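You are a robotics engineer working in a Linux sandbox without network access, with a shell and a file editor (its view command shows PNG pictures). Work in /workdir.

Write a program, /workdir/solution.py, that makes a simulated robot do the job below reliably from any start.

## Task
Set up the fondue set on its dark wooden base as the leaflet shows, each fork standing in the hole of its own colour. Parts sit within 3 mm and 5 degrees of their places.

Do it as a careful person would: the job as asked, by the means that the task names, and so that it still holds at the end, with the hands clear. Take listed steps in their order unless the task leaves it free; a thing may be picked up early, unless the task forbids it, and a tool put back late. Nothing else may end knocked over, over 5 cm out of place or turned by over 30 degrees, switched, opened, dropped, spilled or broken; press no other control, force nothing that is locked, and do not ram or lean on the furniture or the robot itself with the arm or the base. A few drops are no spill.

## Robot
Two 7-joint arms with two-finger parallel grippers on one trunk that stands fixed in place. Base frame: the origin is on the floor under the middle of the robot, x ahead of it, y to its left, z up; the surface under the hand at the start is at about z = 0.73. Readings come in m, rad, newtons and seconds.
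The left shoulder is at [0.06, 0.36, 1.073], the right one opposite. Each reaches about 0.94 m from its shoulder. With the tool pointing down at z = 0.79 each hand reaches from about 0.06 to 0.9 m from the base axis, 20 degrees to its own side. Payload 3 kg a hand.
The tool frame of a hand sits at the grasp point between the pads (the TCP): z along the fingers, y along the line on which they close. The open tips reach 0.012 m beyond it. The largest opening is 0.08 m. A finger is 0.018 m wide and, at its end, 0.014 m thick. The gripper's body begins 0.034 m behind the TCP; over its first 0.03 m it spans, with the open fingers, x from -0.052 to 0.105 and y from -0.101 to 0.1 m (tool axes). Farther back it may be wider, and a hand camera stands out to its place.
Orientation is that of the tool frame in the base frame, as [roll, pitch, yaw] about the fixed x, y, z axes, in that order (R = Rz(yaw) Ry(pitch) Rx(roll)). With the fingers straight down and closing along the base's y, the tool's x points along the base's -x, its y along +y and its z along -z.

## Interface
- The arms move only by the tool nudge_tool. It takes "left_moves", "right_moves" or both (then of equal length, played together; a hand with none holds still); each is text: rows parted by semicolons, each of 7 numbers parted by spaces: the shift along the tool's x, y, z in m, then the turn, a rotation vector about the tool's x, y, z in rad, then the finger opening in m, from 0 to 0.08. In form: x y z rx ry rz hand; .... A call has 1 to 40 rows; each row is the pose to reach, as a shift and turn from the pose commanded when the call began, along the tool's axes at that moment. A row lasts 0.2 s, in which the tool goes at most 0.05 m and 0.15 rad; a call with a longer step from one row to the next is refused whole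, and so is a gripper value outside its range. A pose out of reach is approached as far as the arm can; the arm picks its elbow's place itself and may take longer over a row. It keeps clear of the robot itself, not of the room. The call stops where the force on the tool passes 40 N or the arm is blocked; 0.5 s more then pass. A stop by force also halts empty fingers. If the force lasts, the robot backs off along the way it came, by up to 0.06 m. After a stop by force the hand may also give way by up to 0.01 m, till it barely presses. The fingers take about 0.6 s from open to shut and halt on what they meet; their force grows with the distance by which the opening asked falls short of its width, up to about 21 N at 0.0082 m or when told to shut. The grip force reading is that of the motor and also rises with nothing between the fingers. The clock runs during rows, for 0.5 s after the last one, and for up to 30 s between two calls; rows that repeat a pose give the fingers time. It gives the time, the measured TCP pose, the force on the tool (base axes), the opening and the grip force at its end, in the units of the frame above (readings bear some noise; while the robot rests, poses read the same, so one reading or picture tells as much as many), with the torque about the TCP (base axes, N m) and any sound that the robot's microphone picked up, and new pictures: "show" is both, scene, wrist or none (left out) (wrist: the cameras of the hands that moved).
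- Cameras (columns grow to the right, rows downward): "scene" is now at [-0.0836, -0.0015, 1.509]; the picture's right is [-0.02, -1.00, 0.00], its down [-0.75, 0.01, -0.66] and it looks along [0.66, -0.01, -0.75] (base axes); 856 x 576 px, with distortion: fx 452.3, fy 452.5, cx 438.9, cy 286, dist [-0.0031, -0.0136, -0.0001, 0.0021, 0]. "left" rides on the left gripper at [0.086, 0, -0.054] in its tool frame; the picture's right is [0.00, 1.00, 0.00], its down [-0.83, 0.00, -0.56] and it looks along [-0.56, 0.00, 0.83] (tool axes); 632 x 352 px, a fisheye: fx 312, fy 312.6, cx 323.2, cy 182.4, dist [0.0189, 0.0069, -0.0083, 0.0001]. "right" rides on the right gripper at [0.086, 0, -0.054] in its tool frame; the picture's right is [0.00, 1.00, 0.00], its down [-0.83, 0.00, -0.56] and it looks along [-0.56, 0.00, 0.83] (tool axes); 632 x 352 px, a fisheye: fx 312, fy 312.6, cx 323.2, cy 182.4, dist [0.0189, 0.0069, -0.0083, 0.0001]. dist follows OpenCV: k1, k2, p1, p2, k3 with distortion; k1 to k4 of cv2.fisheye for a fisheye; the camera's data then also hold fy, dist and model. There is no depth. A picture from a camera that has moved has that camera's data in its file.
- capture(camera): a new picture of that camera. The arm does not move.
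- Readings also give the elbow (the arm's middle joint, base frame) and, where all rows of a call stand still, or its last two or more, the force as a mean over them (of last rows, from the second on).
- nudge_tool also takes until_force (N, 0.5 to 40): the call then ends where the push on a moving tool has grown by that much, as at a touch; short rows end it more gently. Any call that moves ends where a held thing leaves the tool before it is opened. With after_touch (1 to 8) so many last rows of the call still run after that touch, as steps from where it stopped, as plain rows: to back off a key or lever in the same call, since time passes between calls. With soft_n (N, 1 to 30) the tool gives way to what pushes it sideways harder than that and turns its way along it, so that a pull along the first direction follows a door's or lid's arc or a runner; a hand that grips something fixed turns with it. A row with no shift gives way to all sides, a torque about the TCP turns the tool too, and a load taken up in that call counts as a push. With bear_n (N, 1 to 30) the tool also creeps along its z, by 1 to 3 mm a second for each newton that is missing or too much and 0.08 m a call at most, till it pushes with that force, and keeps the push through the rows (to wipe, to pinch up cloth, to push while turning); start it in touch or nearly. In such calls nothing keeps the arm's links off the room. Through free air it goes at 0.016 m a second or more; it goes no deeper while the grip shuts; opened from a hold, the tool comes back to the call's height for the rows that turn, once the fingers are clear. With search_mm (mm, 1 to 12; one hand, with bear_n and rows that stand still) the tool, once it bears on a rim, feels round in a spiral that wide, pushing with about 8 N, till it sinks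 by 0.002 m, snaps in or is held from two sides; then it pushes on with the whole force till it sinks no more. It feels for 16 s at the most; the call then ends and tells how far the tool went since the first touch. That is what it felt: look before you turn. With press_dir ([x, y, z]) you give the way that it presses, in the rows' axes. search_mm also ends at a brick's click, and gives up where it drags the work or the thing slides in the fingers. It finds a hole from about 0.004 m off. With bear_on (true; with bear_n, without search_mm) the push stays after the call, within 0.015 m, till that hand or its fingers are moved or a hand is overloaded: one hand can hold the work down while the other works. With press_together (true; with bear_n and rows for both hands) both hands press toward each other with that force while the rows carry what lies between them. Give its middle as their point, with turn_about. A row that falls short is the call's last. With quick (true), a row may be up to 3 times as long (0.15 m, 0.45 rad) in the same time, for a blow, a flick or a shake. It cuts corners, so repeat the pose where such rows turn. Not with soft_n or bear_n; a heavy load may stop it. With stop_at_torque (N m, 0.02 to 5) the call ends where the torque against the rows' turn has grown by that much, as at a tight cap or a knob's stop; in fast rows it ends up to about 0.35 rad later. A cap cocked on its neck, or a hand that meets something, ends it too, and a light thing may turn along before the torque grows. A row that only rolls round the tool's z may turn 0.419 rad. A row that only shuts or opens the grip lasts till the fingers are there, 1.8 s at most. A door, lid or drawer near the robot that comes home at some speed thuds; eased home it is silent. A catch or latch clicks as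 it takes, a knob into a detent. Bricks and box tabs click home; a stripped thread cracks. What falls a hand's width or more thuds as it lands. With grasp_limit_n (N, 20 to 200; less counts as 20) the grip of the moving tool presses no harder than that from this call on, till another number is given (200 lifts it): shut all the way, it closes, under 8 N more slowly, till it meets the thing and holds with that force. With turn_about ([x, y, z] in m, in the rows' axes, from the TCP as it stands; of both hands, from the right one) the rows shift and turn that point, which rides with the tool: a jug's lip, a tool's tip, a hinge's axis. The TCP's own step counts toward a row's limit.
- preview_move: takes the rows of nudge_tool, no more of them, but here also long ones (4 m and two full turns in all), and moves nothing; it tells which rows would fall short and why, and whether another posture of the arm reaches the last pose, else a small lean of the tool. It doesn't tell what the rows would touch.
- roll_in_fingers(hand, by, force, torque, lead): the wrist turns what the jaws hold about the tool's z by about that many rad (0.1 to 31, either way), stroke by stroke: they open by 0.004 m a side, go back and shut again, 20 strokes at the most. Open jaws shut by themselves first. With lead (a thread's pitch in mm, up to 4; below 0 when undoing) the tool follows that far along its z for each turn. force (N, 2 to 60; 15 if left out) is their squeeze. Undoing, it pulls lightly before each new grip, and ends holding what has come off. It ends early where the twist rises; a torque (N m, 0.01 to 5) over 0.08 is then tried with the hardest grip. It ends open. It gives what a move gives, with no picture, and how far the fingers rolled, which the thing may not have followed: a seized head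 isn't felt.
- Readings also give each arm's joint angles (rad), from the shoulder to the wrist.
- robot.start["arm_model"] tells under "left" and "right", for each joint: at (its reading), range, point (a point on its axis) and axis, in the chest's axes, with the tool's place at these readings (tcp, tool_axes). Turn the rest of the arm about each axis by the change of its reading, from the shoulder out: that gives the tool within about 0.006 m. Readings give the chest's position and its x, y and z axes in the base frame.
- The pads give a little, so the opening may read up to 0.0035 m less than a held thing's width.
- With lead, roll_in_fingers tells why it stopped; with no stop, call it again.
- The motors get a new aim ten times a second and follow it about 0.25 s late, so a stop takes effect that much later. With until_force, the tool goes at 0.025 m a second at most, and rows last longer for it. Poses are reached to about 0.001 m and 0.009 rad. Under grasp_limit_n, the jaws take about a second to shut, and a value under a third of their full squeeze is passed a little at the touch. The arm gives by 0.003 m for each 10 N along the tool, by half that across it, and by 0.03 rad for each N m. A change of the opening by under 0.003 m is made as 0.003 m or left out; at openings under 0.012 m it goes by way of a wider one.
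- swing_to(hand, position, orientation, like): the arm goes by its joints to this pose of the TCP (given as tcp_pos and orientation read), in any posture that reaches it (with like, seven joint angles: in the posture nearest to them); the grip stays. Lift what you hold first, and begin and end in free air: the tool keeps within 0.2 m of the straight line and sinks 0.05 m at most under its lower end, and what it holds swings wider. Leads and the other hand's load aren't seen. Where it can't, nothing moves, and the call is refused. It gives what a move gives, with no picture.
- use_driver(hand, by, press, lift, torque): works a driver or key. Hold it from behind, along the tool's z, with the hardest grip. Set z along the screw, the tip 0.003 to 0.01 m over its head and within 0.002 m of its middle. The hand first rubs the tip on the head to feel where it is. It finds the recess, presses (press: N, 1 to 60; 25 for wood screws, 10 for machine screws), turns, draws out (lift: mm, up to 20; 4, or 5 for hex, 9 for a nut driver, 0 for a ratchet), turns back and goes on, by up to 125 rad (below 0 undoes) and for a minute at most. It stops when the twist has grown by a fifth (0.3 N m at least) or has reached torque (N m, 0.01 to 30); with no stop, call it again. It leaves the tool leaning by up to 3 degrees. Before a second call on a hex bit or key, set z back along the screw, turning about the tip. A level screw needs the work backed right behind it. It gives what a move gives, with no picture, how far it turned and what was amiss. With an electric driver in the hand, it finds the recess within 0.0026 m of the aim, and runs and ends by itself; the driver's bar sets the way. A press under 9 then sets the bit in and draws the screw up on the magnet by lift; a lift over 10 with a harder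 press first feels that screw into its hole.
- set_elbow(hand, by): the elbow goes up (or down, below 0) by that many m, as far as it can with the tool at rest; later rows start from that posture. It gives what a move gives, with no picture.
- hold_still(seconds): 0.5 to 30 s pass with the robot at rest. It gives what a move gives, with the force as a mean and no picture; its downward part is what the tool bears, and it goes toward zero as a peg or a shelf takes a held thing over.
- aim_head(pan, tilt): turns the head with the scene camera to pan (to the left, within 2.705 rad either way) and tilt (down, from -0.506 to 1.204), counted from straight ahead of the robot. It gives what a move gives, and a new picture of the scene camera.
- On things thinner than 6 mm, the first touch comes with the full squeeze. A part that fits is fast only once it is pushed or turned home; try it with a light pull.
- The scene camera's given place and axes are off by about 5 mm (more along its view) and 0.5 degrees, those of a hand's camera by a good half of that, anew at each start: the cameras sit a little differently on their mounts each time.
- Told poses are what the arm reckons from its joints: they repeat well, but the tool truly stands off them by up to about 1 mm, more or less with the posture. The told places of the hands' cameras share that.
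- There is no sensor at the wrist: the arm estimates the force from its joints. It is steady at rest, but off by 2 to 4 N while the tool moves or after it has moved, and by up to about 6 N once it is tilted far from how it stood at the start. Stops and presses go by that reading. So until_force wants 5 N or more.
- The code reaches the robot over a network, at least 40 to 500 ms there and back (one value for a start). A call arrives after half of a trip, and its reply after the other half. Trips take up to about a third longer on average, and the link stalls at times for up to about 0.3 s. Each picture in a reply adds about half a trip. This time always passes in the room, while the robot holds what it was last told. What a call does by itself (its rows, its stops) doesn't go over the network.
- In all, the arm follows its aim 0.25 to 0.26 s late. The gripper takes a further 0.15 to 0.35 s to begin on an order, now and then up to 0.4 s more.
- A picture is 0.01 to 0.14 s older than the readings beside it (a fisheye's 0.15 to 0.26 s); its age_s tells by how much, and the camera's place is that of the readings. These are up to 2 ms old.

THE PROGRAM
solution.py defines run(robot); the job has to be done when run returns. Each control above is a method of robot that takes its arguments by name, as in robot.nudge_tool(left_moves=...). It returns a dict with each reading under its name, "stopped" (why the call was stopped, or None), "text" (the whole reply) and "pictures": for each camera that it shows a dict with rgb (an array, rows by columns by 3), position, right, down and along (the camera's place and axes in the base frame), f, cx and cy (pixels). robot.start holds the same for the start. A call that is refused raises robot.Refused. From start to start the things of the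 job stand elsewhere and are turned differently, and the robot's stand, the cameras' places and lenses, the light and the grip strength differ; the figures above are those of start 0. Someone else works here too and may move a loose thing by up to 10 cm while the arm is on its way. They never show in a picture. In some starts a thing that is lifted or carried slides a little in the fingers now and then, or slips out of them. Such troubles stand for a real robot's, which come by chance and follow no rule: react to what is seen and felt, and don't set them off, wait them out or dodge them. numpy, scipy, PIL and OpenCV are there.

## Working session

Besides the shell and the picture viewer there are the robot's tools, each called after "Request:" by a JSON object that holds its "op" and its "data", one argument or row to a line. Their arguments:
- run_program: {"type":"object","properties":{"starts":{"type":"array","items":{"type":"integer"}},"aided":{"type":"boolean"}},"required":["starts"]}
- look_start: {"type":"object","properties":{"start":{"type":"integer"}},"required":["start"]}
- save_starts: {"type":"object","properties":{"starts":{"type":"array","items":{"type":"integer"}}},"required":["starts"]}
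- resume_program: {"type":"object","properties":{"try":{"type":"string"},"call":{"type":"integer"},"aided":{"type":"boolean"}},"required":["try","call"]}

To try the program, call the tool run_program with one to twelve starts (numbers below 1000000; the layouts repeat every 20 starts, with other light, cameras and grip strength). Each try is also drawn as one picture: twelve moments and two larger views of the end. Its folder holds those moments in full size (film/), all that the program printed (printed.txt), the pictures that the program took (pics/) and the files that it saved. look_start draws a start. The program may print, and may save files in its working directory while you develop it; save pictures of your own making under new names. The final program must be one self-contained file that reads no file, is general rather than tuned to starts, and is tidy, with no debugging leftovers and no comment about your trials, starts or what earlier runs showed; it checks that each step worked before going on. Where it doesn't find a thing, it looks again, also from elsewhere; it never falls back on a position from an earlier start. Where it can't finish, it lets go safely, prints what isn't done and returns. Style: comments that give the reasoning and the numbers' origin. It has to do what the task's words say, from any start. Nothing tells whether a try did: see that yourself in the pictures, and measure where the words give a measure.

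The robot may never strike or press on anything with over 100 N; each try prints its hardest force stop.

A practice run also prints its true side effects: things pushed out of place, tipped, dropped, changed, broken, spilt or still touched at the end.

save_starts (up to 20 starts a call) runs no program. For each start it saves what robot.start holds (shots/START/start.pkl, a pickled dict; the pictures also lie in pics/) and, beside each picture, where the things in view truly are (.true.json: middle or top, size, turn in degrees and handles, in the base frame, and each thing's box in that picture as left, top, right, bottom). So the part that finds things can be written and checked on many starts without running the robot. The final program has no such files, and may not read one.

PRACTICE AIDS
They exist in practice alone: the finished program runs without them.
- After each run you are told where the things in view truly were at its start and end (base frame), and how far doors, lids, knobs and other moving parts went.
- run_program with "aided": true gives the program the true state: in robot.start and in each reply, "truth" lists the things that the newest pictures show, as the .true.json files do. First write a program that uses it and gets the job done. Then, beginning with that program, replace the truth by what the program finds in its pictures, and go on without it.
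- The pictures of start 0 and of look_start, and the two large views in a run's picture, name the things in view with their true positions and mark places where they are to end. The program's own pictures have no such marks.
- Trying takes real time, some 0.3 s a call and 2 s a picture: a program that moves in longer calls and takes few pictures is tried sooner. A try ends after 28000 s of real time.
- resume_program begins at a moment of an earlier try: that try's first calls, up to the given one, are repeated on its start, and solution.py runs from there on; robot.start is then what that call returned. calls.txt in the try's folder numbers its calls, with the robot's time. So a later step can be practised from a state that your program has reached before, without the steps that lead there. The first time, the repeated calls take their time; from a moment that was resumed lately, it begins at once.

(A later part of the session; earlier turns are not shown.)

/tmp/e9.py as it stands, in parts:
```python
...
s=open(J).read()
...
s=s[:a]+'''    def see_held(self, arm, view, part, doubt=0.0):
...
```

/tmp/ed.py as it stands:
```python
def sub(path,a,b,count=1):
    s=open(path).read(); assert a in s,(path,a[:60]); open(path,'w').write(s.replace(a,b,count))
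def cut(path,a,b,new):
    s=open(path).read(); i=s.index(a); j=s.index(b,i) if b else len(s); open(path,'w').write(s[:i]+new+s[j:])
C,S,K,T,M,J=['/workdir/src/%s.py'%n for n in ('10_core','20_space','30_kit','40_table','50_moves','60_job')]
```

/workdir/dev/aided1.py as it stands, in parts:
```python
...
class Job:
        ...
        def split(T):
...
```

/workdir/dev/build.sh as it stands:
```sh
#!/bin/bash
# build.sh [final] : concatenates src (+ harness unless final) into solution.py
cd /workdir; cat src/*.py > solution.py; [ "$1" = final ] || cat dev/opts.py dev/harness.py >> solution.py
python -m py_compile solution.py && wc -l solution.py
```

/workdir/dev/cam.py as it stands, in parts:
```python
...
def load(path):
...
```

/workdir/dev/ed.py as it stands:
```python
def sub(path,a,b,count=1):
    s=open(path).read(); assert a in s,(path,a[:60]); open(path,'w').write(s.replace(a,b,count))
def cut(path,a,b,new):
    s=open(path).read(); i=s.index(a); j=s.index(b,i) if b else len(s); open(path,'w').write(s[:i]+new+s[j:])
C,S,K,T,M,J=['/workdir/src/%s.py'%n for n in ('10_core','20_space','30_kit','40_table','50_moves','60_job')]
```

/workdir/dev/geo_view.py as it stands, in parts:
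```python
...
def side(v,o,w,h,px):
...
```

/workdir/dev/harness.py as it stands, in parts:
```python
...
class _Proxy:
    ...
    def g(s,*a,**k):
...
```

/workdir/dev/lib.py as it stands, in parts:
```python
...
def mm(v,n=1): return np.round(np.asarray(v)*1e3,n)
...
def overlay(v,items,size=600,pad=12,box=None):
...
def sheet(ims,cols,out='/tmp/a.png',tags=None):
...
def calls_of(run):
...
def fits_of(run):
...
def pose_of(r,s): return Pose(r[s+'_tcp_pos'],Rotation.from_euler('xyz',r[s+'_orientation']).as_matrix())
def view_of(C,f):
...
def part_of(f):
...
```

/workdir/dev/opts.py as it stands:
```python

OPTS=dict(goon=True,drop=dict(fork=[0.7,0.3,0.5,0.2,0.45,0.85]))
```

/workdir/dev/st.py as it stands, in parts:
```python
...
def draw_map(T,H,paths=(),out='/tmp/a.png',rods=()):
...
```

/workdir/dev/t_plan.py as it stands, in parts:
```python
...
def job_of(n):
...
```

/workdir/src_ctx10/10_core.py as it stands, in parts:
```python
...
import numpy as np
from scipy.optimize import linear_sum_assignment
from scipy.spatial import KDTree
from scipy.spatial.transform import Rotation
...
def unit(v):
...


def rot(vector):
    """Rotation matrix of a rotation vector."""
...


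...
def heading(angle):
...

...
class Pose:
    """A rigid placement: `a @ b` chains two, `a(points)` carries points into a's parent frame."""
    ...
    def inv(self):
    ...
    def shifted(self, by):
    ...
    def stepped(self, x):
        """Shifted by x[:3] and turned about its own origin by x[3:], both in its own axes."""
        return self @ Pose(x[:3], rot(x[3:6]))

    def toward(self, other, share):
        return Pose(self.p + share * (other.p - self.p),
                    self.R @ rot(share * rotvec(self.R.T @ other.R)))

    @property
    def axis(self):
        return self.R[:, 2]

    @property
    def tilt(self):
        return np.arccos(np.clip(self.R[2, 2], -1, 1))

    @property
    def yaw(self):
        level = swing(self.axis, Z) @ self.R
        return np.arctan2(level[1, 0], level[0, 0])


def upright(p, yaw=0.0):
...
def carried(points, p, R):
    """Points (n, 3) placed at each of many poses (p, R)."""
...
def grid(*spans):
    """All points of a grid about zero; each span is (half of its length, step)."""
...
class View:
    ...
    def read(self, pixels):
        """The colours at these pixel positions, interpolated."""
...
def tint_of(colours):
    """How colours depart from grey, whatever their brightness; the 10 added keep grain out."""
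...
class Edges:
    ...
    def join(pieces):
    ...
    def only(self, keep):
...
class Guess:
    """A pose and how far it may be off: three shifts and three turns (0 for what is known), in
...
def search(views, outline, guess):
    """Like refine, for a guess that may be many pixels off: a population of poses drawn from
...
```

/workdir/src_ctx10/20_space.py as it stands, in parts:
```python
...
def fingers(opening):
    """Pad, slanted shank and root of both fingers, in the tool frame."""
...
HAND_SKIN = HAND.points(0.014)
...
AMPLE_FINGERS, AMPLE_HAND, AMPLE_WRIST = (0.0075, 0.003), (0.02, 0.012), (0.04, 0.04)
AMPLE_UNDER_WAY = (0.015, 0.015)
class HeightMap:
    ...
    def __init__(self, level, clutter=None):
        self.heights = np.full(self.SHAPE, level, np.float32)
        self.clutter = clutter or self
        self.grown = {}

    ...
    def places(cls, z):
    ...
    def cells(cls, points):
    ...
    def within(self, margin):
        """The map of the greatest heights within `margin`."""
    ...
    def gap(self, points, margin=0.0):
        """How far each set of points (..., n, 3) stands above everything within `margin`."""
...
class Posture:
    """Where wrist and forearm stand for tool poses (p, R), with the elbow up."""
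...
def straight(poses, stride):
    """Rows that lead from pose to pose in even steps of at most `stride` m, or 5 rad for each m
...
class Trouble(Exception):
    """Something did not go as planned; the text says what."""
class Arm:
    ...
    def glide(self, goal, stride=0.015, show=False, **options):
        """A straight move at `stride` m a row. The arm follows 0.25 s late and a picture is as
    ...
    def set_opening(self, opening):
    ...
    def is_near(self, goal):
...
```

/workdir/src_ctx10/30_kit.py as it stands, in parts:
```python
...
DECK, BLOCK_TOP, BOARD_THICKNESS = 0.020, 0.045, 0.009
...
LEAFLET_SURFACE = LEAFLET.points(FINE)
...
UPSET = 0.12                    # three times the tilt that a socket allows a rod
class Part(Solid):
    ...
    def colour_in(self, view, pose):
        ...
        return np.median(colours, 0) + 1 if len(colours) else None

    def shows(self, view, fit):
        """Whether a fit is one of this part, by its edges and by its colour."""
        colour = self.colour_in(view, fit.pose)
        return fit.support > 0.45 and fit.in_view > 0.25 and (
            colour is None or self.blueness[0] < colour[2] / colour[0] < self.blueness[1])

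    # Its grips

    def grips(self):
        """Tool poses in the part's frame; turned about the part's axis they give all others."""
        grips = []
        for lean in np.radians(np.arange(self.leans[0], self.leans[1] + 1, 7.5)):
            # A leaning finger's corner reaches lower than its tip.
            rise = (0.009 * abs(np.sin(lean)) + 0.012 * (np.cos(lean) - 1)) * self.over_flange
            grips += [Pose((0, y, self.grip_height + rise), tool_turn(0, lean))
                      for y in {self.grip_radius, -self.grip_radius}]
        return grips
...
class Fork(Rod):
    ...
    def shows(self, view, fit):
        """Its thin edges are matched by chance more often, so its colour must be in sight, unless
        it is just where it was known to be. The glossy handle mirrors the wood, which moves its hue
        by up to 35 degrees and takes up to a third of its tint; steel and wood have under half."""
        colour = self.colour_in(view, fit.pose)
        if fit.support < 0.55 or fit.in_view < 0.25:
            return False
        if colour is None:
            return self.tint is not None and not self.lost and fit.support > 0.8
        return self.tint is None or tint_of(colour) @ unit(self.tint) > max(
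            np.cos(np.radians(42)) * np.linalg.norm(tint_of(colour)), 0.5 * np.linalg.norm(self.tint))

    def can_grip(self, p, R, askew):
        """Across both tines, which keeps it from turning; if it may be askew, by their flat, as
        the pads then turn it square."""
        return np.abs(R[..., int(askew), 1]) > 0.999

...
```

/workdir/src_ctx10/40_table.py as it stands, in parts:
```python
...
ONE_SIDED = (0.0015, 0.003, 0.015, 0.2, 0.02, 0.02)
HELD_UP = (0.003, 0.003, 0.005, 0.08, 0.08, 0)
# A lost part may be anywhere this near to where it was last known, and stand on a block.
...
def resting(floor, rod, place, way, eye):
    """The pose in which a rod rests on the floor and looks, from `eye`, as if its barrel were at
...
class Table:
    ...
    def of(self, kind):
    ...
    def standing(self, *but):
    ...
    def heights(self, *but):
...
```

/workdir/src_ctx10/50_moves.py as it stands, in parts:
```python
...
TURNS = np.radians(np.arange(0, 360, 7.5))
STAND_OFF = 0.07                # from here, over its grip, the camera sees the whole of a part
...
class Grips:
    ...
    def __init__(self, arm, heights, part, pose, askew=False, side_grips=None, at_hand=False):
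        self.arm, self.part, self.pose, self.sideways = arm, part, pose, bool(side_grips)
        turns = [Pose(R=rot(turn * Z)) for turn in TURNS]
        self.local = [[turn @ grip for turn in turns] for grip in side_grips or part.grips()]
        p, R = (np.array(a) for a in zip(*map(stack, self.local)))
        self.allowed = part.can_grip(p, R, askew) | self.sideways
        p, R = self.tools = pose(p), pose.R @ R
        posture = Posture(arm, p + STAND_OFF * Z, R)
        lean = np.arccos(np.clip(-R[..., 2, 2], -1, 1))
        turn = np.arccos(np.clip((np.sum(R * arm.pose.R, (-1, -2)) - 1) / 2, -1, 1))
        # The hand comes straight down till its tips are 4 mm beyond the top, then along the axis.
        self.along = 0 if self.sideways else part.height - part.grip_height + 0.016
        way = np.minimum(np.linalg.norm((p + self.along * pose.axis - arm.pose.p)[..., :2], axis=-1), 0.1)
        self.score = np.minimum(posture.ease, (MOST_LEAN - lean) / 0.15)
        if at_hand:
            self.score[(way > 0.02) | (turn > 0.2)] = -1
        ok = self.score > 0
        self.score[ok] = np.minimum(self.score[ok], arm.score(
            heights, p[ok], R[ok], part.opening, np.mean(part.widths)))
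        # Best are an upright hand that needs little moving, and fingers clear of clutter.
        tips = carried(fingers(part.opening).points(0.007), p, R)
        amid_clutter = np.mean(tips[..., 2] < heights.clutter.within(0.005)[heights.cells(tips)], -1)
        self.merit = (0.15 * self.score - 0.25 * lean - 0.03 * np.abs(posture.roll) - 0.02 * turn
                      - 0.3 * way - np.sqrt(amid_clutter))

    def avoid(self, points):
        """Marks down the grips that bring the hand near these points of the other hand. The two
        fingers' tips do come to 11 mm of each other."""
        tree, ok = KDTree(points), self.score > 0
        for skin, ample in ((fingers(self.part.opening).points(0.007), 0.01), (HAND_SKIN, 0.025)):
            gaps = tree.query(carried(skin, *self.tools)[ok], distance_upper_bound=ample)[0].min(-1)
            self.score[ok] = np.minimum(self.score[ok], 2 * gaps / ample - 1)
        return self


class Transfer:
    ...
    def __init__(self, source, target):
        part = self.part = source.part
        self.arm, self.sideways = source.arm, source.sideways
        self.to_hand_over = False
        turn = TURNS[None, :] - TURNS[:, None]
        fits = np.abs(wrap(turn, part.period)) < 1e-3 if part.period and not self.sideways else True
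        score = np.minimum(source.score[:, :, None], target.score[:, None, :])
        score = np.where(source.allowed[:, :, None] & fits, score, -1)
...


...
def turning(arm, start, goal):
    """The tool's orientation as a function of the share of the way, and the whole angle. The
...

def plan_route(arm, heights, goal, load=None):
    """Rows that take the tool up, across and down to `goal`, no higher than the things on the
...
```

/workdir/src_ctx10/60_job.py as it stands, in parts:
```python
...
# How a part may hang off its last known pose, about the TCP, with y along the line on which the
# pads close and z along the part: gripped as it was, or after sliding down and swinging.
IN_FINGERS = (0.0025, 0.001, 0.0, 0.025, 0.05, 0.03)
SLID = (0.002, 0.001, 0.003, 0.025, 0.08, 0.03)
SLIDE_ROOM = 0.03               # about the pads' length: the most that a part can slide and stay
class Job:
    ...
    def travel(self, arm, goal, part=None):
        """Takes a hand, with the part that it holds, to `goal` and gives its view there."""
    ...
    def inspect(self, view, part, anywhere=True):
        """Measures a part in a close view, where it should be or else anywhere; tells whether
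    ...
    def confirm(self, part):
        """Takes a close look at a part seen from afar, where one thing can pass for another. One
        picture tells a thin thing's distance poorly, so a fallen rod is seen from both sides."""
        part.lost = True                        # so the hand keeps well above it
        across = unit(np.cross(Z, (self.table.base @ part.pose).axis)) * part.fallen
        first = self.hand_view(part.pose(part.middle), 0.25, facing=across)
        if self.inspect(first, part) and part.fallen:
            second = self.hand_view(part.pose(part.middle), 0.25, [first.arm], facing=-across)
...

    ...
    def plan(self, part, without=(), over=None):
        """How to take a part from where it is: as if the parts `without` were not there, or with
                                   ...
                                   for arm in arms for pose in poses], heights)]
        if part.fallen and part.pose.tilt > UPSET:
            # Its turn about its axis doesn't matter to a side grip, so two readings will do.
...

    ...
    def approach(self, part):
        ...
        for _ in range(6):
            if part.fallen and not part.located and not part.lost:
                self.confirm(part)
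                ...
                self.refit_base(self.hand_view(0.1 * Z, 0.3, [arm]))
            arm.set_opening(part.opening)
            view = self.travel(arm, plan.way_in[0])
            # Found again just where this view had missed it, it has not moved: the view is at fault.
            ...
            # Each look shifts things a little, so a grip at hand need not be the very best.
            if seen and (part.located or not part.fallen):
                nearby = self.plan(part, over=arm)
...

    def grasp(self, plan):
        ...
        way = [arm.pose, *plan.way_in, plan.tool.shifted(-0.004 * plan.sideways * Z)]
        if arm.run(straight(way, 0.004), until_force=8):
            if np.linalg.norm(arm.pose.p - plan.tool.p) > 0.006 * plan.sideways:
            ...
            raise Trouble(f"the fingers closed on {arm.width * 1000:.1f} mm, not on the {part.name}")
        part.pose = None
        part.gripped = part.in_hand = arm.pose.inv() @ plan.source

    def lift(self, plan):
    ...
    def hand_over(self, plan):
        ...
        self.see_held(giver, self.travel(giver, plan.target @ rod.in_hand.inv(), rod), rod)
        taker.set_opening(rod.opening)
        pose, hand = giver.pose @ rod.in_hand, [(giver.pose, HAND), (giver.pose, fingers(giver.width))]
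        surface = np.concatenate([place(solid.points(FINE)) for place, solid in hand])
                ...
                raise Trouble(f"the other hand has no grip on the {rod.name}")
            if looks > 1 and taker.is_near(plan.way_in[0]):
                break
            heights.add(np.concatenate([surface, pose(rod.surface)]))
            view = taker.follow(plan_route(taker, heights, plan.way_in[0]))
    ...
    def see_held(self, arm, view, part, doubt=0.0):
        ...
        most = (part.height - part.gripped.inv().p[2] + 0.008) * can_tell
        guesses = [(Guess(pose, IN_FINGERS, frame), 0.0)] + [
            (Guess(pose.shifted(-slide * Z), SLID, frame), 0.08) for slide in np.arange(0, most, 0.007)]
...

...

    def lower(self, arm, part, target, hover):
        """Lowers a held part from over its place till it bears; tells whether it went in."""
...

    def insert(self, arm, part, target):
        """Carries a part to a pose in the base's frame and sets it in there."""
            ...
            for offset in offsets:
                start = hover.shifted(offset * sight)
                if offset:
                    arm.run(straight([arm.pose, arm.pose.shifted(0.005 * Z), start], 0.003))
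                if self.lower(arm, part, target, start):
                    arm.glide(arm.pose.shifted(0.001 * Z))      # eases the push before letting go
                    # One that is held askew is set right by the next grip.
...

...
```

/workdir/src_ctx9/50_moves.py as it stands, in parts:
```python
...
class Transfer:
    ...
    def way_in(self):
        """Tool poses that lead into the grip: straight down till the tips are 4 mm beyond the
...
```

```bash
cd /workdir; cat > dev/t_route.py <<'E'
import sys; args=sys.argv[1:]; __name__='x'
exec(open('/workdir/dev/t_plan.py').read()); exec(open('/workdir/dev/st.py').read().split('\n',1)[1])
ims=[]
for n in eval(args[0]):
    job=job_of(n); T=job.table; out=[]; paths=[]; t0=time.time()
    for k,part in enumerate(job.steps):
        for again in range(3):
            pl=job.plan(part)
            if pl.score<=0: out.append(part.name+' NONE'); part.pose=part.seat; break
            arm=pl.arm; part.in_hand=pl.tool.inv()@pl.source; part.pose=None
            arm.pose=pl.tool.shifted((part.sink+SLIDE_ROOM)*Z); arm.width=np.mean(part.widths)
            goal=pl.target.shifted((part.sink+SLIDE_ROOM)*Z)@part.in_hand.inv()
            try:
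                R=plan_route(arm,T.heights(),goal,part.in_hand(part.skin)-.015*arm.pose.R[2]); P=np.array([(r@part.in_hand).p for r in R])
                d=np.linalg.norm(T.base.inv()(P)[:,:2],axis=1).min(); tag='%s%s z%.0f'%(part.name[:2],arm.side[0].upper(),1e3*(P[:,2].max()-.739))
                if k>7: paths.append(P); out.append(tag+('POT' if d<.08 else ''))
            except Trouble as t: out.append(part.name+' NOWAY')
            part.pose=T.base.inv()@pl.target; arm.pose=goal.shifted(.04*Z)
            if np.linalg.norm(part.pose.p-part.seat.p)<.001: break
    print(n,' '.join(out),'%.0fs'%(time.time()-t0),flush=True)
    ims.append(Image.fromarray(draw_map(T,T.heights(),paths,None)[...,::-1]).resize((660,420)))
sheet(ims[:4],2)
E
python dev/t_route.py "[5,0,3,4,9,12]"
```

```text
5 foR z219POT foR z75 foL z93 foR z75 foR z75 foR z75 5s
0 foR z219POT foR z75 foL z93 foR z75 foR z75 foR z75 5s
3 foR z219POT foR z75 foR z75 foR z75 foR z75 foR z75 5s
4 crown NONE foR z188 foR z219POT foR z75 foR z75 foR z75 foR z75 5s
9 foR z224POT foR z75 foR z75 foR z75 foR z75 foR z75 5s
12 foR z219POT foR z75 foL z76 foL z75 foL z75 foL z75 5s
```

View /tmp/a.png

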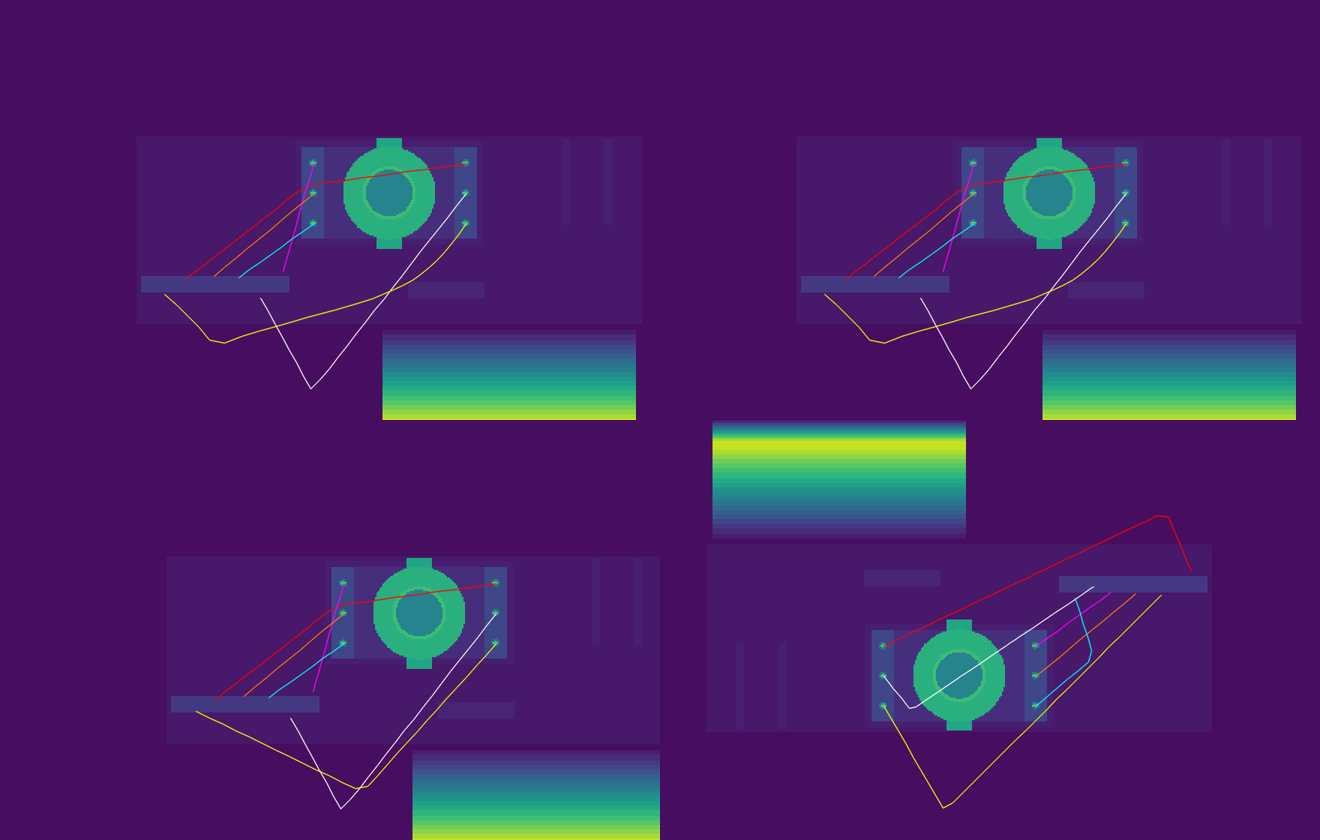

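```bash
cd /workdir; cat > /tmp/e.py <<'E'
exec(open('/workdir/dev/ed.py').read())
cut(M,'def plan_route(',None,'''def cheapest_way(places, tolls):
    """The rows and columns of the cheapest way over a grid of places, from the middle of its first
    row to the middle of its last. A step costs its length times the toll where it is taken."""
    index = np.arange(tolls.size).reshape(tolls.shape)
    steps = [(index[:-1], index[1:]), (index[:, :-1], index[:, 1:]),
             (index[:-1, :-1], index[1:, 1:]), (index[:-1, 1:], index[1:, :-1])]
    a, b = (np.concatenate([ends.ravel() for ends in side]) for side in zip(*steps))
    lengths = np.linalg.norm(places.reshape(-1, 3)[a] - places.reshape(-1, 3)[b], axis=1) + 1e-6
    graph = csr_matrix((lengths * (tolls.flat[a] + tolls.flat[b]), (a, b)), (tolls.size,) * 2)
    way, last = ([row[len(row) // 2]] for row in (index[0], index[-1]))
    _, (onward,) = dijkstra(graph, False, last, return_predecessors=True)
    while way[-1:] != last:
        way.append(onward[way[-1]])
    return np.transpose(np.unravel_index(way, tolls.shape))


def plan_route(arm, heights, goal, load=None):
    """Rows that take the tool up, across and down to `goal`, no higher than the things on the
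    way demand, and round them where that is shorter. `load` is a held part's skin, in the tool
    frame; it is kept over open ground, where it would do least harm if it fell."""
    start, span = arm.pose, goal.p - arm.pose.p
    orientation, angle = turning(arm, start, goal)
    skin = np.concatenate([HAND_SKIN, fingers(arm.width).points(0.01)] + [load] * (load is not None))

    def clear_poses(shares, offsets):
        """Poses at these shares of the straight way and offsets from it, raised as needed."""
        p = start.p + shares[..., None] * span + offsets[..., None] * unit(np.cross(Z, span))
        R = np.reshape([orientation(share) for share in shares.flat], (*shares.shape, 3, 3))
        R = np.broadcast_to(R, (*p.shape, 3))
        body, wrist = carried(skin, p, R), Posture(arm, p, R).skin()
        p[..., 2] += np.max([np.maximum(below - layer.gap(points, sideways), 0)
                             for layer, points, (sideways, below) in (
                                 (heights, body, AMPLE_UNDER_WAY), (heights, wrist, AMPLE_WRIST),
                                 (heights.clutter, body, AMPLE_UNDER_WAY))], 0)
        return p, R

    shares = np.linspace(0, 1, int(max(np.linalg.norm(span) / 0.02, angle / 0.15)) + 2)
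    offsets = grid((0.24, 0.02)).ravel()
    p, R = clear_poses(shares[:, None], offsets)
    # A climb counts double; a step at the end of the arm's reach, or with the load beside
    # something as high as the pot, counts some five times.
    tolls = 1 + 4 * (1 - Posture(arm, p, R).ease) ** 2
    if load is not None:
        under = heights.cells(p + R @ load.mean(0))
        tolls += sum(8 * (layer.within(margin)[under] - heights.level)
                     for layer in (heights, heights.clutter) for margin in (0.03, 0.05, 0.08))
    rows, columns = cheapest_way(p * (1, 1, 2), tolls).T
    # The grid's steps are cut in three and their corners rounded off.
    thirds = np.arange(-2, 3 * len(rows)) / 3
    p, R = clear_poses(*(uniform_filter1d(np.interp(thirds, np.arange(len(rows)), values), 5)
                         for values in (shares[rows], offsets[columns])))
    # Each point is as high as its neighbours need, and the way rises and falls just once.
    z = maximum_filter1d(p[:, 2], 5)
    p[:, 2] = np.minimum(np.maximum.accumulate(z), np.maximum.accumulate(z[::-1])[::-1])
    if Posture(arm, p, R).ease.min() < -0.3:
        raise Trouble(f"the {arm.side} arm has no way there within its reach")
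    # Rows of 25 mm are an easy pace, at which corners are cut by a few mm only.
    return straight([start, *map(Pose, p, R), goal], 0.025)
''')
sub(C,'from scipy.optimize import linear_sum_assignment\n','from scipy.ndimage import maximum_filter1d, uniform_filter1d\nfrom scipy.optimize import linear_sum_assignment\nfrom scipy.sparse import csr_matrix\nfrom scipy.sparse.csgraph import dijkstra\n')
sub(S,'''        self.heights = np.full(self.SHAPE, level, np.float32)''','''        self.level, self.heights = level, np.full(self.SHAPE, level, np.float32)''')
E
python /tmp/e.py; python dev/t_route.py "[5,8,3,4,9,12]"
```

```text
5 foR z75 foR z75 foL z94 foR z75 foR z75 foR z75 7s
8 foR z75 foR z75 foL z65 foR z75 foL z94 foR z75 foR z75 7s
3 foR z75 foR z75 foR z75 foR z75 foR z75 foR z75 7s
4 crown NONE foR z75 foR z75 foR z75 foR z75 foR z75 foR z75 7s
9 foR z75 foR z75 foR z75 foR z75 foR z75 foR z75 7s
12 foR z75 foR z75 foL z77 foL z75 foL z75 foL z75 6s
```

View /tmp/a.png

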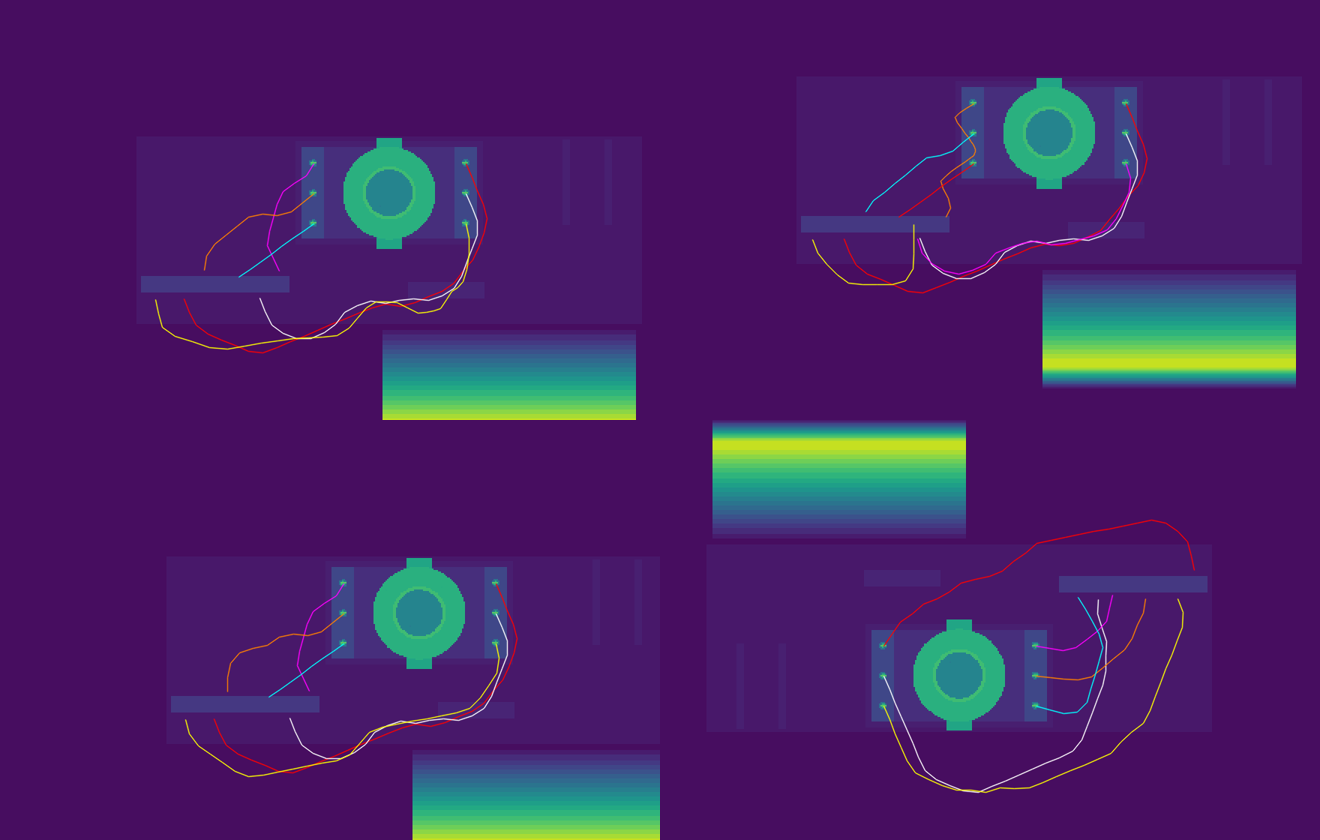

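```bash
cd /workdir; cat > /tmp/e.py <<'E'
exec(open('/workdir/dev/ed.py').read())
sub(M,'''    # A climb counts double; a step at the end of the arm's reach, or with the load beside
    # something as high as the pot, counts some five times.
    tolls = 1 + 4 * (1 - Posture(arm, p, R).ease) ** 2
    if load is not None:
        under = heights.cells(p + R @ load.mean(0))
        tolls += sum(8 * (layer.within(margin)[under] - heights.level)
                     for layer in (heights, heights.clutter) for margin in (0.03, 0.05, 0.08))
''','''    # A climb counts twice, as does a step with the load off the board. One at the end of the
    # arm's reach, or with the load beside something as high as the pot, counts five times.
    ease = Posture(arm, p, R).ease
    tolls = 1 + 4 * (1 - ease) ** 2 + 100 * (ease < -0.2)
    if load is not None:
        under = heights.cells(p + R @ load.mean(0))
        tolls += heights.heights[under] < heights.level + BOARD_THICKNESS / 2
        tolls += sum(8 * (layer.within(margin)[under] - heights.level)
                     for layer in (heights, heights.clutter) for margin in (0.03, 0.05, 0.08))
''')
# opening for askew grips
sub(M,'''        turns = [Pose(R=rot(turn * Z)) for turn in TURNS]
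''','''        # The top of a rod that has had a mishap may be 4 mm further from where it is seen.
        self.opening = part.opening + 0.008 * (askew and isinstance(part, Rod) and not self.sideways)
        turns = [Pose(R=rot(turn * Z)) for turn in TURNS]
''')
sub(M,'heights, p[ok], R[ok], part.opening, np.mean','heights, p[ok], R[ok], self.opening, np.mean')
sub(M,'''        # Best are an upright hand that needs little moving, and fingers clear of clutter.
        tips = carried(fingers(part.opening)''','''        # Best are an upright part and hand, little moving, and fingers clear of clutter.
        tips = carried(fingers(self.opening)''')
sub(M,'''        self.merit = (0.15 * self.score - 0.25 * lean - 0.03 * np.abs(posture.roll) - 0.02 * turn
                      - 0.3 * way - np.sqrt(amid_clutter))''','''        self.merit = (0.15 * self.score - 0.35 * pose.tilt - 0.25 * lean - 0.03 * np.abs(posture.roll)
                      - 0.02 * turn - 0.3 * way - np.sqrt(amid_clutter))''')
sub(M,'((fingers(self.part.opening).points','((fingers(self.opening).points')
sub(M,'self.arm, self.sideways = source.arm, source.sideways','self.arm, self.opening, self.sideways = source.arm, source.opening, source.sideways')
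sub(J,'''            arm.set_opening(part.opening)
            view = self.travel(arm, plan.way_in[0])''','''            arm.set_opening(plan.opening)
            view = self.travel(arm, plan.way_in[0])''')
sub(J,'''        if arm.run(straight(way, 0.004), until_force=8):''','''        arm.set_opening(plan.opening)
        if arm.run(straight(way, 0.004), until_force=8):''')
sub(J,'''        part.pose = None
        part.gripped = part.in_hand = arm.pose.inv() @ plan.source
''','''        # Wherever the hand has come to stand, the pads bring the part to their middle.
        aside = arm.pose.R[:, 1] * (arm.pose.R[:, 1] @ (arm.pose.p - plan.tool.p))
        part.pose = None
        part.gripped = part.in_hand = arm.pose.inv() @ plan.source.shifted(aside)
''')
sub(J,'''        taker.set_opening(rod.opening)
        pose, hand''','''        pose, hand''')
sub(J,'''            if looks > 1 and taker.is_near(plan.way_in[0]):
                break
''','''            # From straight above, the camera would see it end on.
            plan.way_in = [plan.tool.shifted(STAND_OFF * pose.axis), plan.tool]
            if looks > 1 and taker.is_near(plan.way_in[0]):
                break
            taker.set_opening(plan.opening)
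''')
sub(T,'HELD_UP = (0.003, 0.003, 0.005, 0.08, 0.08, 0)','HELD_UP = (0.003, 0.003, 0.003, 0.025, 0.025, 0)')
sub(K,'''        the pads then turn it square."""
        return np.abs(R[..., int(askew), 1]) > 0.999''','''        the pads then turn it square, and with little lean, which gives the best view of it."""
        return (np.abs(R[..., int(askew), 1]) > 0.999) & (R[..., 2, 2] < -0.95 * askew)''')
# on end: no second view
sub(K,'''    # Its grips

    def grips(self):''','''    @property
    def lies(self):
        return self.fallen and self.pose.tilt > UPSET

    # Its grips

    def grips(self):''')
sub(J,'unit(np.cross(Z, (self.table.base @ part.pose).axis)) * part.fallen','unit(np.cross(Z, (self.table.base @ part.pose).axis)) * part.lies')
sub(J,'if self.inspect(first, part) and part.fallen:','if self.inspect(first, part) and part.lies:')
sub(J,"so a fallen rod is seen from both sides","so a lying rod is seen from both sides")
sub(J,'if part.fallen and part.pose.tilt > UPSET:','if part.lies:')
sub(J,'if part.fallen and not part.located and not part.lost:','if part.lies and not part.located and not part.lost:')
sub(J,'if seen and (part.located or not part.fallen):','if seen and (part.located or not part.lies):')
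# two-stage lowering
cut(J,'    def lower(','    def insert(','''    def lower(self, arm, part, target, hover, offset):
        """Lowers a held part from this far beside `hover` till it bears; tells whether it went in.
        Once its end is 8 mm in, the hand comes over the hole, which sets a swung rod upright."""
        way = [arm.pose] + [hover.shifted(share * offset - depth * Z) for share, depth in (
            (1, 0.0015), (1, 0.012), (0, 0.016), (0, part.sink + 0.012))]
        if not arm.run(straight(way, 0.0015), until_force=6):
            arm.glide(hover.shifted(0.01 * Z), 0.005)
            raise Trouble(f"nothing is there to bear the {part.name}")
        return self.gap(arm, part, target) < part.sink / 2

''')
sub(J,'''                start = hover.shifted(offset * sight)
                if offset:
                    arm.run(straight([arm.pose, arm.pose.shifted(0.005 * Z), start], 0.003))
                if self.lower(arm, part, target, start):''','''                if offset:
                    raised = Pose((*arm.pose.p[:2], hover.p[2]), arm.pose.R)
                    arm.run(straight([arm.pose, raised, hover.shifted(offset * sight)], 0.003))
                if self.lower(arm, part, target, hover, offset * sight):''')
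E
python /tmp/e.py; cat dev/t_held.py | head -30; cat > /tmp/h.py <<'E'
exec(open('/workdir/dev/lib.py').read())
run='020_start105'; C=calls_of(run); F=fits_of(run); ims=[]
for i in (211,212,214,216,218):
    f=F[i]; v=view_of(C,f); k=part_of(f); r=C[f['call']][2]; tool=pose_of(r,'right'); g=tool.inv()@Pose(*f['guess'])
    g.p[1]-= (g(0.175*Z))[1]
    pose=tool@g; across=unit(np.cross(tool.R[:,1],pose.axis)); frame=Pose(tool.p,np.column_stack([across,np.cross(pose.axis,across),pose.axis]))
    tr=min((t for t in r['truth'] if 'fork' in t['name']),key=lambda t:np.linalg.norm(t['centre']-pose(k.middle)))
    for sg in (IN_FINGERS,(0.0025,0.001,0.002,0.025,0.08,0.03)):
        fit=search([v],k.outline,Guess(pose,sg,frame)); col=k.colour_in(v,fit.pose)
        print(i,'sup %.2f'%fit.support,k.shows(v,fit),'tilt %.1f'%np.degrees(fit.pose.tilt),tr['tilt'],mm(fit.pose(k.middle)-tr['centre']),mm(fit.pose.p-pose.p),np.round(tint_of(col),2),np.round(k.tint,2))
    ims.append(overlay(v,[(k.outline,fit.pose)],300))
sheet(ims,5)
E
python /tmp/h.py
```

```text
exec(open('/workdir/dev/lib.py').read())
res={}
for run in ('017_start19','018_start110','018_start106','018_start112'):
  C=calls_of(run); F=fits_of(run)
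  for i,f in enumerate(F):
    if f['name']!='fork': continue
    name,k,r=C[f['call']]; side='left' if 'left_moves' in k else 'right'; w=r[side+'_gripper_width']
    if not .007<w<.009: continue
    v=view_of(C,f); pose=Pose(*f['pose']); tool=pose_of(r,side)
    if np.linalg.norm(pose(.175*Z)-tool.p)>.005: continue
    T=[t for t in r['truth'] if t['name']=='fondue fork']; t=min(T,key=lambda t:np.linalg.norm(pose(.097*Z)-t['centre']))
    g=pose
    if t['tilt']<.5: R=swing(pose.axis,Z)@pose.R; g=Pose(pose(.175*Z)-.175*Z,R)
    across=unit(np.cross(tool.R[:,1],g.axis)); frame=Pose(tool.p,np.column_stack([across,np.cross(g.axis,across),g.axis]))
    line_='%s %3d gap %3.0f '%(run[-3:],i,(g.p[2]-.784)*1e3)
    for mode in (0,.02,.05,.1):
        p=Fork(None if mode else Pose()); GATE=mode; p.gripped=Pose(); p.tint=f['tint']; G=Guess(g,IN_FINGERS,frame); fs=[refine([v],p.outline,G,np.array([x,0,0,0,a,0.])) for a in np.arange(-.06,.061,.02) for x in (-.002,0,.002)]; fit=max(fs,key=lambda f:f.merit); d=frame.R.T@(fit.pose(.097*Z)-t['centre']); wrong=max([q.merit for q in fs if np.linalg.norm(q.pose.p-fit.pose.p)>.003],default=0)
        line_+='| %.2f %5.1f wr %.2f '%(fit.support,d[0]*1e3,wrong); res.setdefault(mode,[]).append([*d[:2]*1e3,fit.support,fit.merit-wrong])
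    if max(abs(res[m][-1][0]) for m in res)>2 or res[.05][-1][2]<.55: print(line_,np.round(f['tint'],1))
for m in res: a=np.array(res[m]); print(m,len(a),np.std(a[:,:2],0).round(2),np.abs(a[:,:2]).max(0).round(1),'sup',np.percentile(a[:,2],[0,10,50]).round(2),'margin',np.percentile(a[:,3],[0,10,50]).round(2))
211 sup 0.82 False tilt 75.6 73 [-0.2 -2.8 -4.5] [-0.9 -2.2 -9.6] [-0.08 -0.05  0.13] [-0.28 -0.05  0.33]
211 sup 0.82 False tilt 75.4 73 [-0.1 -2.7 -4.2] [-0.9 -2.2 -9.6] [-0.08 -0.05  0.13] [-0.28 -0.05  0.33]
212 sup 0.46 False tilt 1.0 6 [0.3 1.9 1. ] [2.5 3.6 0. ] [-0.32 -0.06  0.39] [-0.28 -0.05  0.33]
212 sup 0.46 False tilt 1.1 6 [0.3 1.9 1.1] [2.5 3.9 0.1] [-0.32 -0.06  0.39] [-0.28 -0.05  0.33]
214 sup 0.47 False tilt 0.7 6 [-0.2  0.8  1.3] [1.8 2.8 0. ] [-0.33 -0.06  0.39] [-0.28 -0.05  0.33]
214 sup 0.47 False tilt 0.8 6 [-0.2  0.8  1.5] [1.9 3.1 0.2] [-0.32 -0.06  0.39] [-0.28 -0.05  0.33]
216 sup 0.51 False tilt 0.9 6 [0.1 1.  0.5] [2.  3.2 0. ] [-0.33 -0.05  0.38] [-0.28 -0.05  0.33]
216 sup 0.51 False tilt 1.0 6 [0.1 1.1 0.7] [2.  3.6 0.2] [-0.33 -0.05  0.38] [-0.28 -0.05  0.33]
218 sup 0.47 False tilt 1.0 6 [-0.4  0.8  0.6] [2.  3.3 0. ] [-0.32 -0.06  0.39] [-0.28 -0.05  0.33]
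218 sup 0.49 False tilt 1.3 6 [-0.3  0.9  1.1] [2.1 3.9 0.5] [-0.32 -0.06  0.38] [-0.28 -0.05  0.33]
```

```bash
cd /workdir; sed -i 's/for sg in (IN_FINGERS,(0.0025,0.001,0.002,0.025,0.08,0.03))/for sg in ((0.005,0.001,0.0,0.025,0.08,0.0),(0.006,0.001,0.002,0.015,0.1,0.0))/' /tmp/h.py; python /tmp/h.py
```

```text
211 sup 0.78 False tilt 74.6 73 [ 0.1 -2.6 -2.9] [-0.9 -2.4 -9.6] [-0.08 -0.05  0.14] [-0.28 -0.05  0.33]
211 sup 0.81 False tilt 74.2 73 [ 0.2 -2.7 -2.2] [-0.9 -2.8 -9.6] [-0.09 -0.06  0.14] [-0.28 -0.05  0.33]
212 sup 0.56 True tilt 6.0 6 [0.3 1.2 1.5] [ 2.3 11.6  1. ] [-0.31 -0.06  0.37] [-0.28 -0.05  0.33]
212 sup 0.56 True tilt 6.1 6 [0.3 1.3 2. ] [ 2.2 11.8  1.5] [-0.31 -0.06  0.37] [-0.28 -0.05  0.33]
214 sup 0.56 True tilt 5.4 6 [-0.   0.5  1.7] [ 2.3 10.6  0.8] [-0.31 -0.05  0.36] [-0.28 -0.05  0.33]
214 sup 0.56 True tilt 5.5 6 [-0.1  0.5  2.4] [ 2.1 10.8  1.5] [-0.31 -0.05  0.36] [-0.28 -0.05  0.33]
216 sup 0.61 True tilt 5.5 6 [0.2 0.6 0.9] [ 2.2 10.7  0.8] [-0.31 -0.04  0.36] [-0.28 -0.05  0.33]
216 sup 0.61 True tilt 5.6 6 [0.1 0.7 1.6] [ 2.1 10.9  1.5] [-0.31 -0.04  0.36] [-0.28 -0.05  0.33]
218 sup 0.58 True tilt 6.0 6 [-0.2  0.3  1.1] [ 2.5 11.3  1. ] [-0.31 -0.05  0.36] [-0.28 -0.05  0.33]
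218 sup 0.58 True tilt 6.1 6 [-0.2  0.4  1.7] [ 2.4 11.5  1.7] [-0.31 -0.05  0.36] [-0.28 -0.05  0.33]
```

```bash
cd /workdir; cat > /tmp/e.py <<'E'
exec(open('/workdir/dev/ed.py').read())
sub(J,'''# pads close and z along the part: gripped as it was, or after sliding down and swinging.
IN_FINGERS = (0.0025, 0.001, 0.0, 0.025, 0.05, 0.03)
''','''# pads close and z along the part: gripped as it was seen, gripped after a mishap, or after
# sliding down and swinging.
IN_FINGERS = (0.0025, 0.001, 0.0, 0.025, 0.05, 0.03)
ASKEW = (0.005, 0.001, 0.0, 0.025, 0.08, 0.03)
''')
sub(J,'[(Guess(pose, IN_FINGERS, frame), 0.0)]','[(Guess(pose, ASKEW if part.askew else IN_FINGERS, frame), 0.0)]')
sub(K,'''        """Its thin edges are matched by chance more often, so its colour must be in sight, unless
        it is just where it was known to be. The glossy handle mirrors the wood, which moves its hue
        by up to 35 degrees and takes up to a third of its tint; steel and wood have under half."""
''','''        """Its thin edges are matched by chance more often, so its colour must be in sight, unless
        it is held or just where it was known to be. The glossy handle mirrors the wood, which moves
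        its hue by up to 35 degrees and takes up to a third of its tint; steel has under half."""
        if self.pose is None:
            return super().shows(view, fit)
''')
E
python /tmp/e.py
cat > dev/t_topple.py <<'E'
import sys; args=sys.argv[1:]; __name__='x'
exec(open('/workdir/dev/t_plan.py').read()); exec(open('/workdir/dev/st.py').read().split('\n',1)[1])
def lying_pose(foot,way,tilt):
    R=upright((0,0,0),np.arctan2(way[1],way[0])+np.pi/2).R@rot(tilt*X); return Pose(foot,R)
def sample(rng,n=None):
    """a job whose next fork has toppled from a point of its route"""
    n=int(rng.integers(20)) if n is None else n; job=job_of(n); T=job.table; k=8+int(rng.choice(6,p=[.25,.25,.23,.09,.09,.09]))
    for p in job.steps[:k]: p.pose=p.seat
    f=job.steps[k]; pl=job.plan(f); arm=pl.arm; old=arm.pose; ih=pl.tool.inv()@pl.source; f.pose=None; arm.pose=pl.tool.shifted(.065*Z); arm.width=.008
    P=np.array([(r@ih).p for r in plan_route(arm,T.heights(),pl.target.shifted(.065*Z)@ih.inv(),ih(f.skin))]); arm.pose=old; arm.width=.08
    floor=T.heights(*T.of((Fork,Ring,Pot,Collar,Leg,Cup,Crown)))
    solid=KDTree(np.concatenate([(T.base@p.pose)(p.surface) for p in T.standing(f)]+[(T.base@T.leaflet)(LEAFLET_SURFACE)]))
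    big=KDTree(np.concatenate([(T.base@p.pose)(p.surface) for p in T.of((Pot,Collar))]+[(T.base@T.leaflet)(LEAFLET_SURFACE)]))
    while True:
        foot=P[rng.integers(len(P))]+rng.normal(size=3)*.02; foot[2]=floor.heights[floor.cells(foot[None])][0]+.004; way=heading(rng.random()*6.283)
        hit=next((t for t in np.radians(np.arange(0,85,1.5)) if big.query(lying_pose(foot,way,t)(f.skin),distance_upper_bound=.002)[0].min()<1),None)
        if hit is not None:
            radial=unit((T.base.p-foot)*(1,1,0)); near_pot=np.linalg.norm(T.base.inv()(lying_pose(foot,way,hit)(.194*Z))[:2])<.13
            if hit>.08 and hit<np.radians(45) and (not near_pot or radial@way>.97): pose=lying_pose(foot,way,hit-.03); break
            if rng.random()<.5: continue
        place=foot+.044*way+.001*Z; pose=resting(floor,f,place,way,place+Z*.4+.001*X)
        if solid.query(pose(f.surface))[0].min()>.001 and pose.tilt>.5: break
    f.pose=T.base.inv()@pose; f.fallen=f.askew=f.located=True
    return n,k,job,f
if 'run' in args:
  rng=np.random.default_rng(int(args[0])); count={}; bad=[]
  for trial in range(int(args[1])):
    n,k,job,f=sample(rng); T=job.table; t0=time.time(); pl=job.plan(f)
    kind='none' if pl.score<=0 else 'hand' if pl.to_hand_over else 'lay' if pl.sideways else 'direct'
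    if kind=='none':
        near=sorted((q for q in T.of(Fork) if q is not f),key=lambda q:np.linalg.norm(q.pose.p-f.pose.p))[:3]
        if job.plan(f,near).score>.3: kind='room'
    under=T.heights(f).gap((T.base@f.pose)(f.skin))<-.03
    kind+='+under'*bool(under); count[kind]=count.get(kind,0)+1
    if kind!='hand' or pl.score<.3: print(n,k,kind,'%.2f'%pl.score,mm(f.pose.p,0),mm(f.pose(f.height*Z),0),'tilt %.0f z %.0f'%(np.degrees(f.pose.tilt),1e3*(pl.source.inv()@pl.tool).p[2]),'%.0fs'%(time.time()-t0),flush=True)
    if kind!='hand': bad.append((n,k,kind,f.pose.p,f.pose.R))
  print(count); pickle.dump(bad,open('/tmp/bad%s.pkl'%args[0],'wb'))
E
nproc; for s in 1 2 3 4; do OMP_NUM_THREADS=1 OPENBLAS_NUM_THREADS=1 python dev/t_topple.py $s 40 run > /tmp/t$s.txt 2>&1 & done; wait; cat /tmp/t[1-4].txt | sort -k3,3 | cut -c1-110
```

```text
2
{'hand': 36, 'direct': 1, 'lay': 1, 'hand+under': 1, 'none': 1}
{'hand': 31, 'lay': 6, 'none': 3}
{'hand': 29, 'room': 1, 'lay': 6, 'hand+under': 3, 'none': 1}
{'hand': 31, 'room': 2, 'lay': 4, 'hand+under': 1, 'direct': 1, 'none': 1}
19 12 direct 0.87 [329.  55.   5.] [352. 238.  64.] tilt 73 z 175 2s
4 9 direct 0.89 [  59. -172.   -3.] [172. -32.  71.] tilt 68 z 175 2s
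0 11 hand 0.23 [187.  91.   6.] [263. -88.   6.] tilt 90 z 25 3s
12 9 hand 0.23 [-86. 126.   6.] [-254.   29.    6.] tilt 90 z 110 2s
13 10 hand 0.23 [ 82. 105.   6.] [234. 225.   6.] tilt 90 z 55 2s
2 12 hand 0.23 [201.  75.   6.] [ 173. -116.    6.] tilt 90 z 75 2s
4 8 hand 0.27 [124. 109.   9.] [203. 286.   0.] tilt 92 z 10 2s
8 10 hand 0.26 [249.  42.   9.] [ 169. -134.    0.] tilt 92 z 25 3s
12 10 hand+under 0.33 [151.  61.  12.] [ 86. 243.   4.] tilt 92 z 110 2s
16 8 hand+under 0.33 [-77. 194.  15.] [53. 51. 24.] tilt 88 z 25 2s
17 11 hand+under 1.00 [209. 115.   5.] [77.  4. 94.] tilt 63 z 40 3s
17 8 hand+under 0.79 [ 78. 198.   6.] [77.  6. 32.] tilt 83 z 25 2s
19 9 hand+under 0.33 [148. 195.   5.] [62. 22. 31.] tilt 83 z 55 2s
1 10 lay 0.50 [241. 218.   5.] [431. 258.  -3.] tilt 92 z 168 7s
11 9 lay 0.33 [-43. 177.   9.] [143. 231.   0.] tilt 92 z 88 8s
13 8 lay 0.21 [-153.   94.   12.] [-208.  -92.    3.] tilt 92 z 128 7s
13 9 lay 0.50 [-163.   24.    9.] [-244. -152.    0.] tilt 92 z 168 6s
13 9 lay 0.50 [168. 235.  -3.] [357. 282.  -3.] tilt 90 z 168 6s
16 9 lay 0.21 [-176.   34.    9.] [-213. -156.    0.] tilt 92 z 168 7s
17 8 lay 0.50 [ 32. 212.   9.] [-147.  140.   18.] tilt 88 z 188 7s
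19 8 lay 0.50 [-119.   94.   50.] [-115. -100.   50.] tilt 90 z 188 3s
2 8 lay 0.50 [-85. 199.   6.] [109. 194.   6.] tilt 90 z 188 3s
3 11 lay 0.50 [199.  65.   6.] [376. -15.   6.] tilt 90 z 168 7s
3 11 lay 0.50 [209. 103.   6.] [341. -40.   6.] tilt 90 z 168 7s
3 8 lay 0.50 [  6. 220.  -3.] [163. 334.  -3.] tilt 90 z 188 7s
7 10 lay 0.50 [-110.  126.    6.] [-303.  116.    6.] tilt 90 z 168 7s
7 13 lay 0.50 [170.  75.   6.] [ 244. -104.    6.] tilt 90 z 188 7s
9 11 lay 0.34 [183. 119.   6.] [375.  91.   6.] tilt 90 z 148 7s
9 9 lay 0.33 [-63. 217.   6.] [126. 171.   6.] tilt 90 z 168 7s
9 9 lay 0.50 [-35. 189.  13.] [-161.   47.   55.] tilt 78 z 188 7s
1 11 none -1.00 [179.  -7.   9.] [ 127. -193.    0.] tilt 92 z 175 13s
13 8 none -1.00 [-62. 161.  19.] [ 83. 287.  -6.] tilt 97 z 175 15s
2 12 none -1.00 [258. 110.   6.] [452. 129.   6.] tilt 90 z 175 14s
3 10 none -1.00 [-127.   32.   60.] [ -4. 170.   1.] tilt 107 z 175 13s
7 9 none -1.00 [-71. 203.   6.] [-265.  205.    6.] tilt 90 z 175 13s
8 13 none -1.00 [167. 106.   6.] [ -0. 204.   6.] tilt 90 z 175 12s
10 8 room -1.00 [248. 207.   9.] [440. 227.   0.] tilt 92 z 175 7s
18 8 room -1.00 [232. 252.  -3.] [ 41. 220.  -3.] tilt 90 z 175 8s
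8 10 room -1.00 [241.  63.   6.] [426. 121.   6.] tilt 90 z 175 9s
```

```bash
cd /workdir; awk '/^   #[0-9]+/{n=$1} /^CARRY/{print n,$0}' runs/020_start105/log.txt | sed -n 8,13p; for r in 018_start106 018_start110 018_start112; do echo $r; awk '/^   #[0-9]+/{n=$1} /^CARRY fork/{print n,$0}' runs/$r/log.txt | head -2; ls runs/$r | grep -c state; done; printf '\nOPTS=dict(state="/workdir/runs/020_start105/state_124.pkl",drop=dict(fork=[0.7,0.3,0.5,0.2,0.45,0.75]))\n' > dev/opts.py; dev/build.sh; python -c "import ast;ast.parse(open('solution.py').read())"
```

```text
#87 CARRY pot
#100 CARRY collar
#114 CARRY fork
#124 CARRY fork
#149 CARRY fork
#187 CARRY fork
018_start106
#122 CARRY fork
#135 CARRY fork
14
018_start110
#130 CARRY fork
#142 CARRY fork
22
018_start112
#141 CARRY fork
#158 CARRY fork
20
2437 solution.py
```

```bash
cd /workdir; printf '\nOPTS=dict(state="/workdir/runs/020_start105/state_114.pkl",drop=dict(fork=[0.7,0.3,0.5,0.2,0.45,0.75]))\n' > dev/opts.py; dev/build.sh; sed -n '114,116p' runs/020_start105/calls.txt | cut -c1-150; grep -n "#113 \|#114 \|#115 " runs/020_start105/log.txt | cut -c1-120
```

```text
2437 solution.py
114 410.6 s nudge_tool
115 413.2 s nudge_tool
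116 418.3 s nudge_tool
276:   #113 t408 R rows 3 {} -> p [ 688.1 -140.8  928.3] F [-0.6  1.4  0.8] w 26.2 e15/0 
277:   #114 t411 R rows 9 {'show': 'wrist'} -> p [ 687.8 -141.2  998.4] F [-1.5  1.5  0.7] w 26.2 e13/0 
283:   #115 t413 R rows 3 {} -> p [ 688.  -141.   998.8] F [-1.7  1.5  0.8] w 18.2 e13/0 
```

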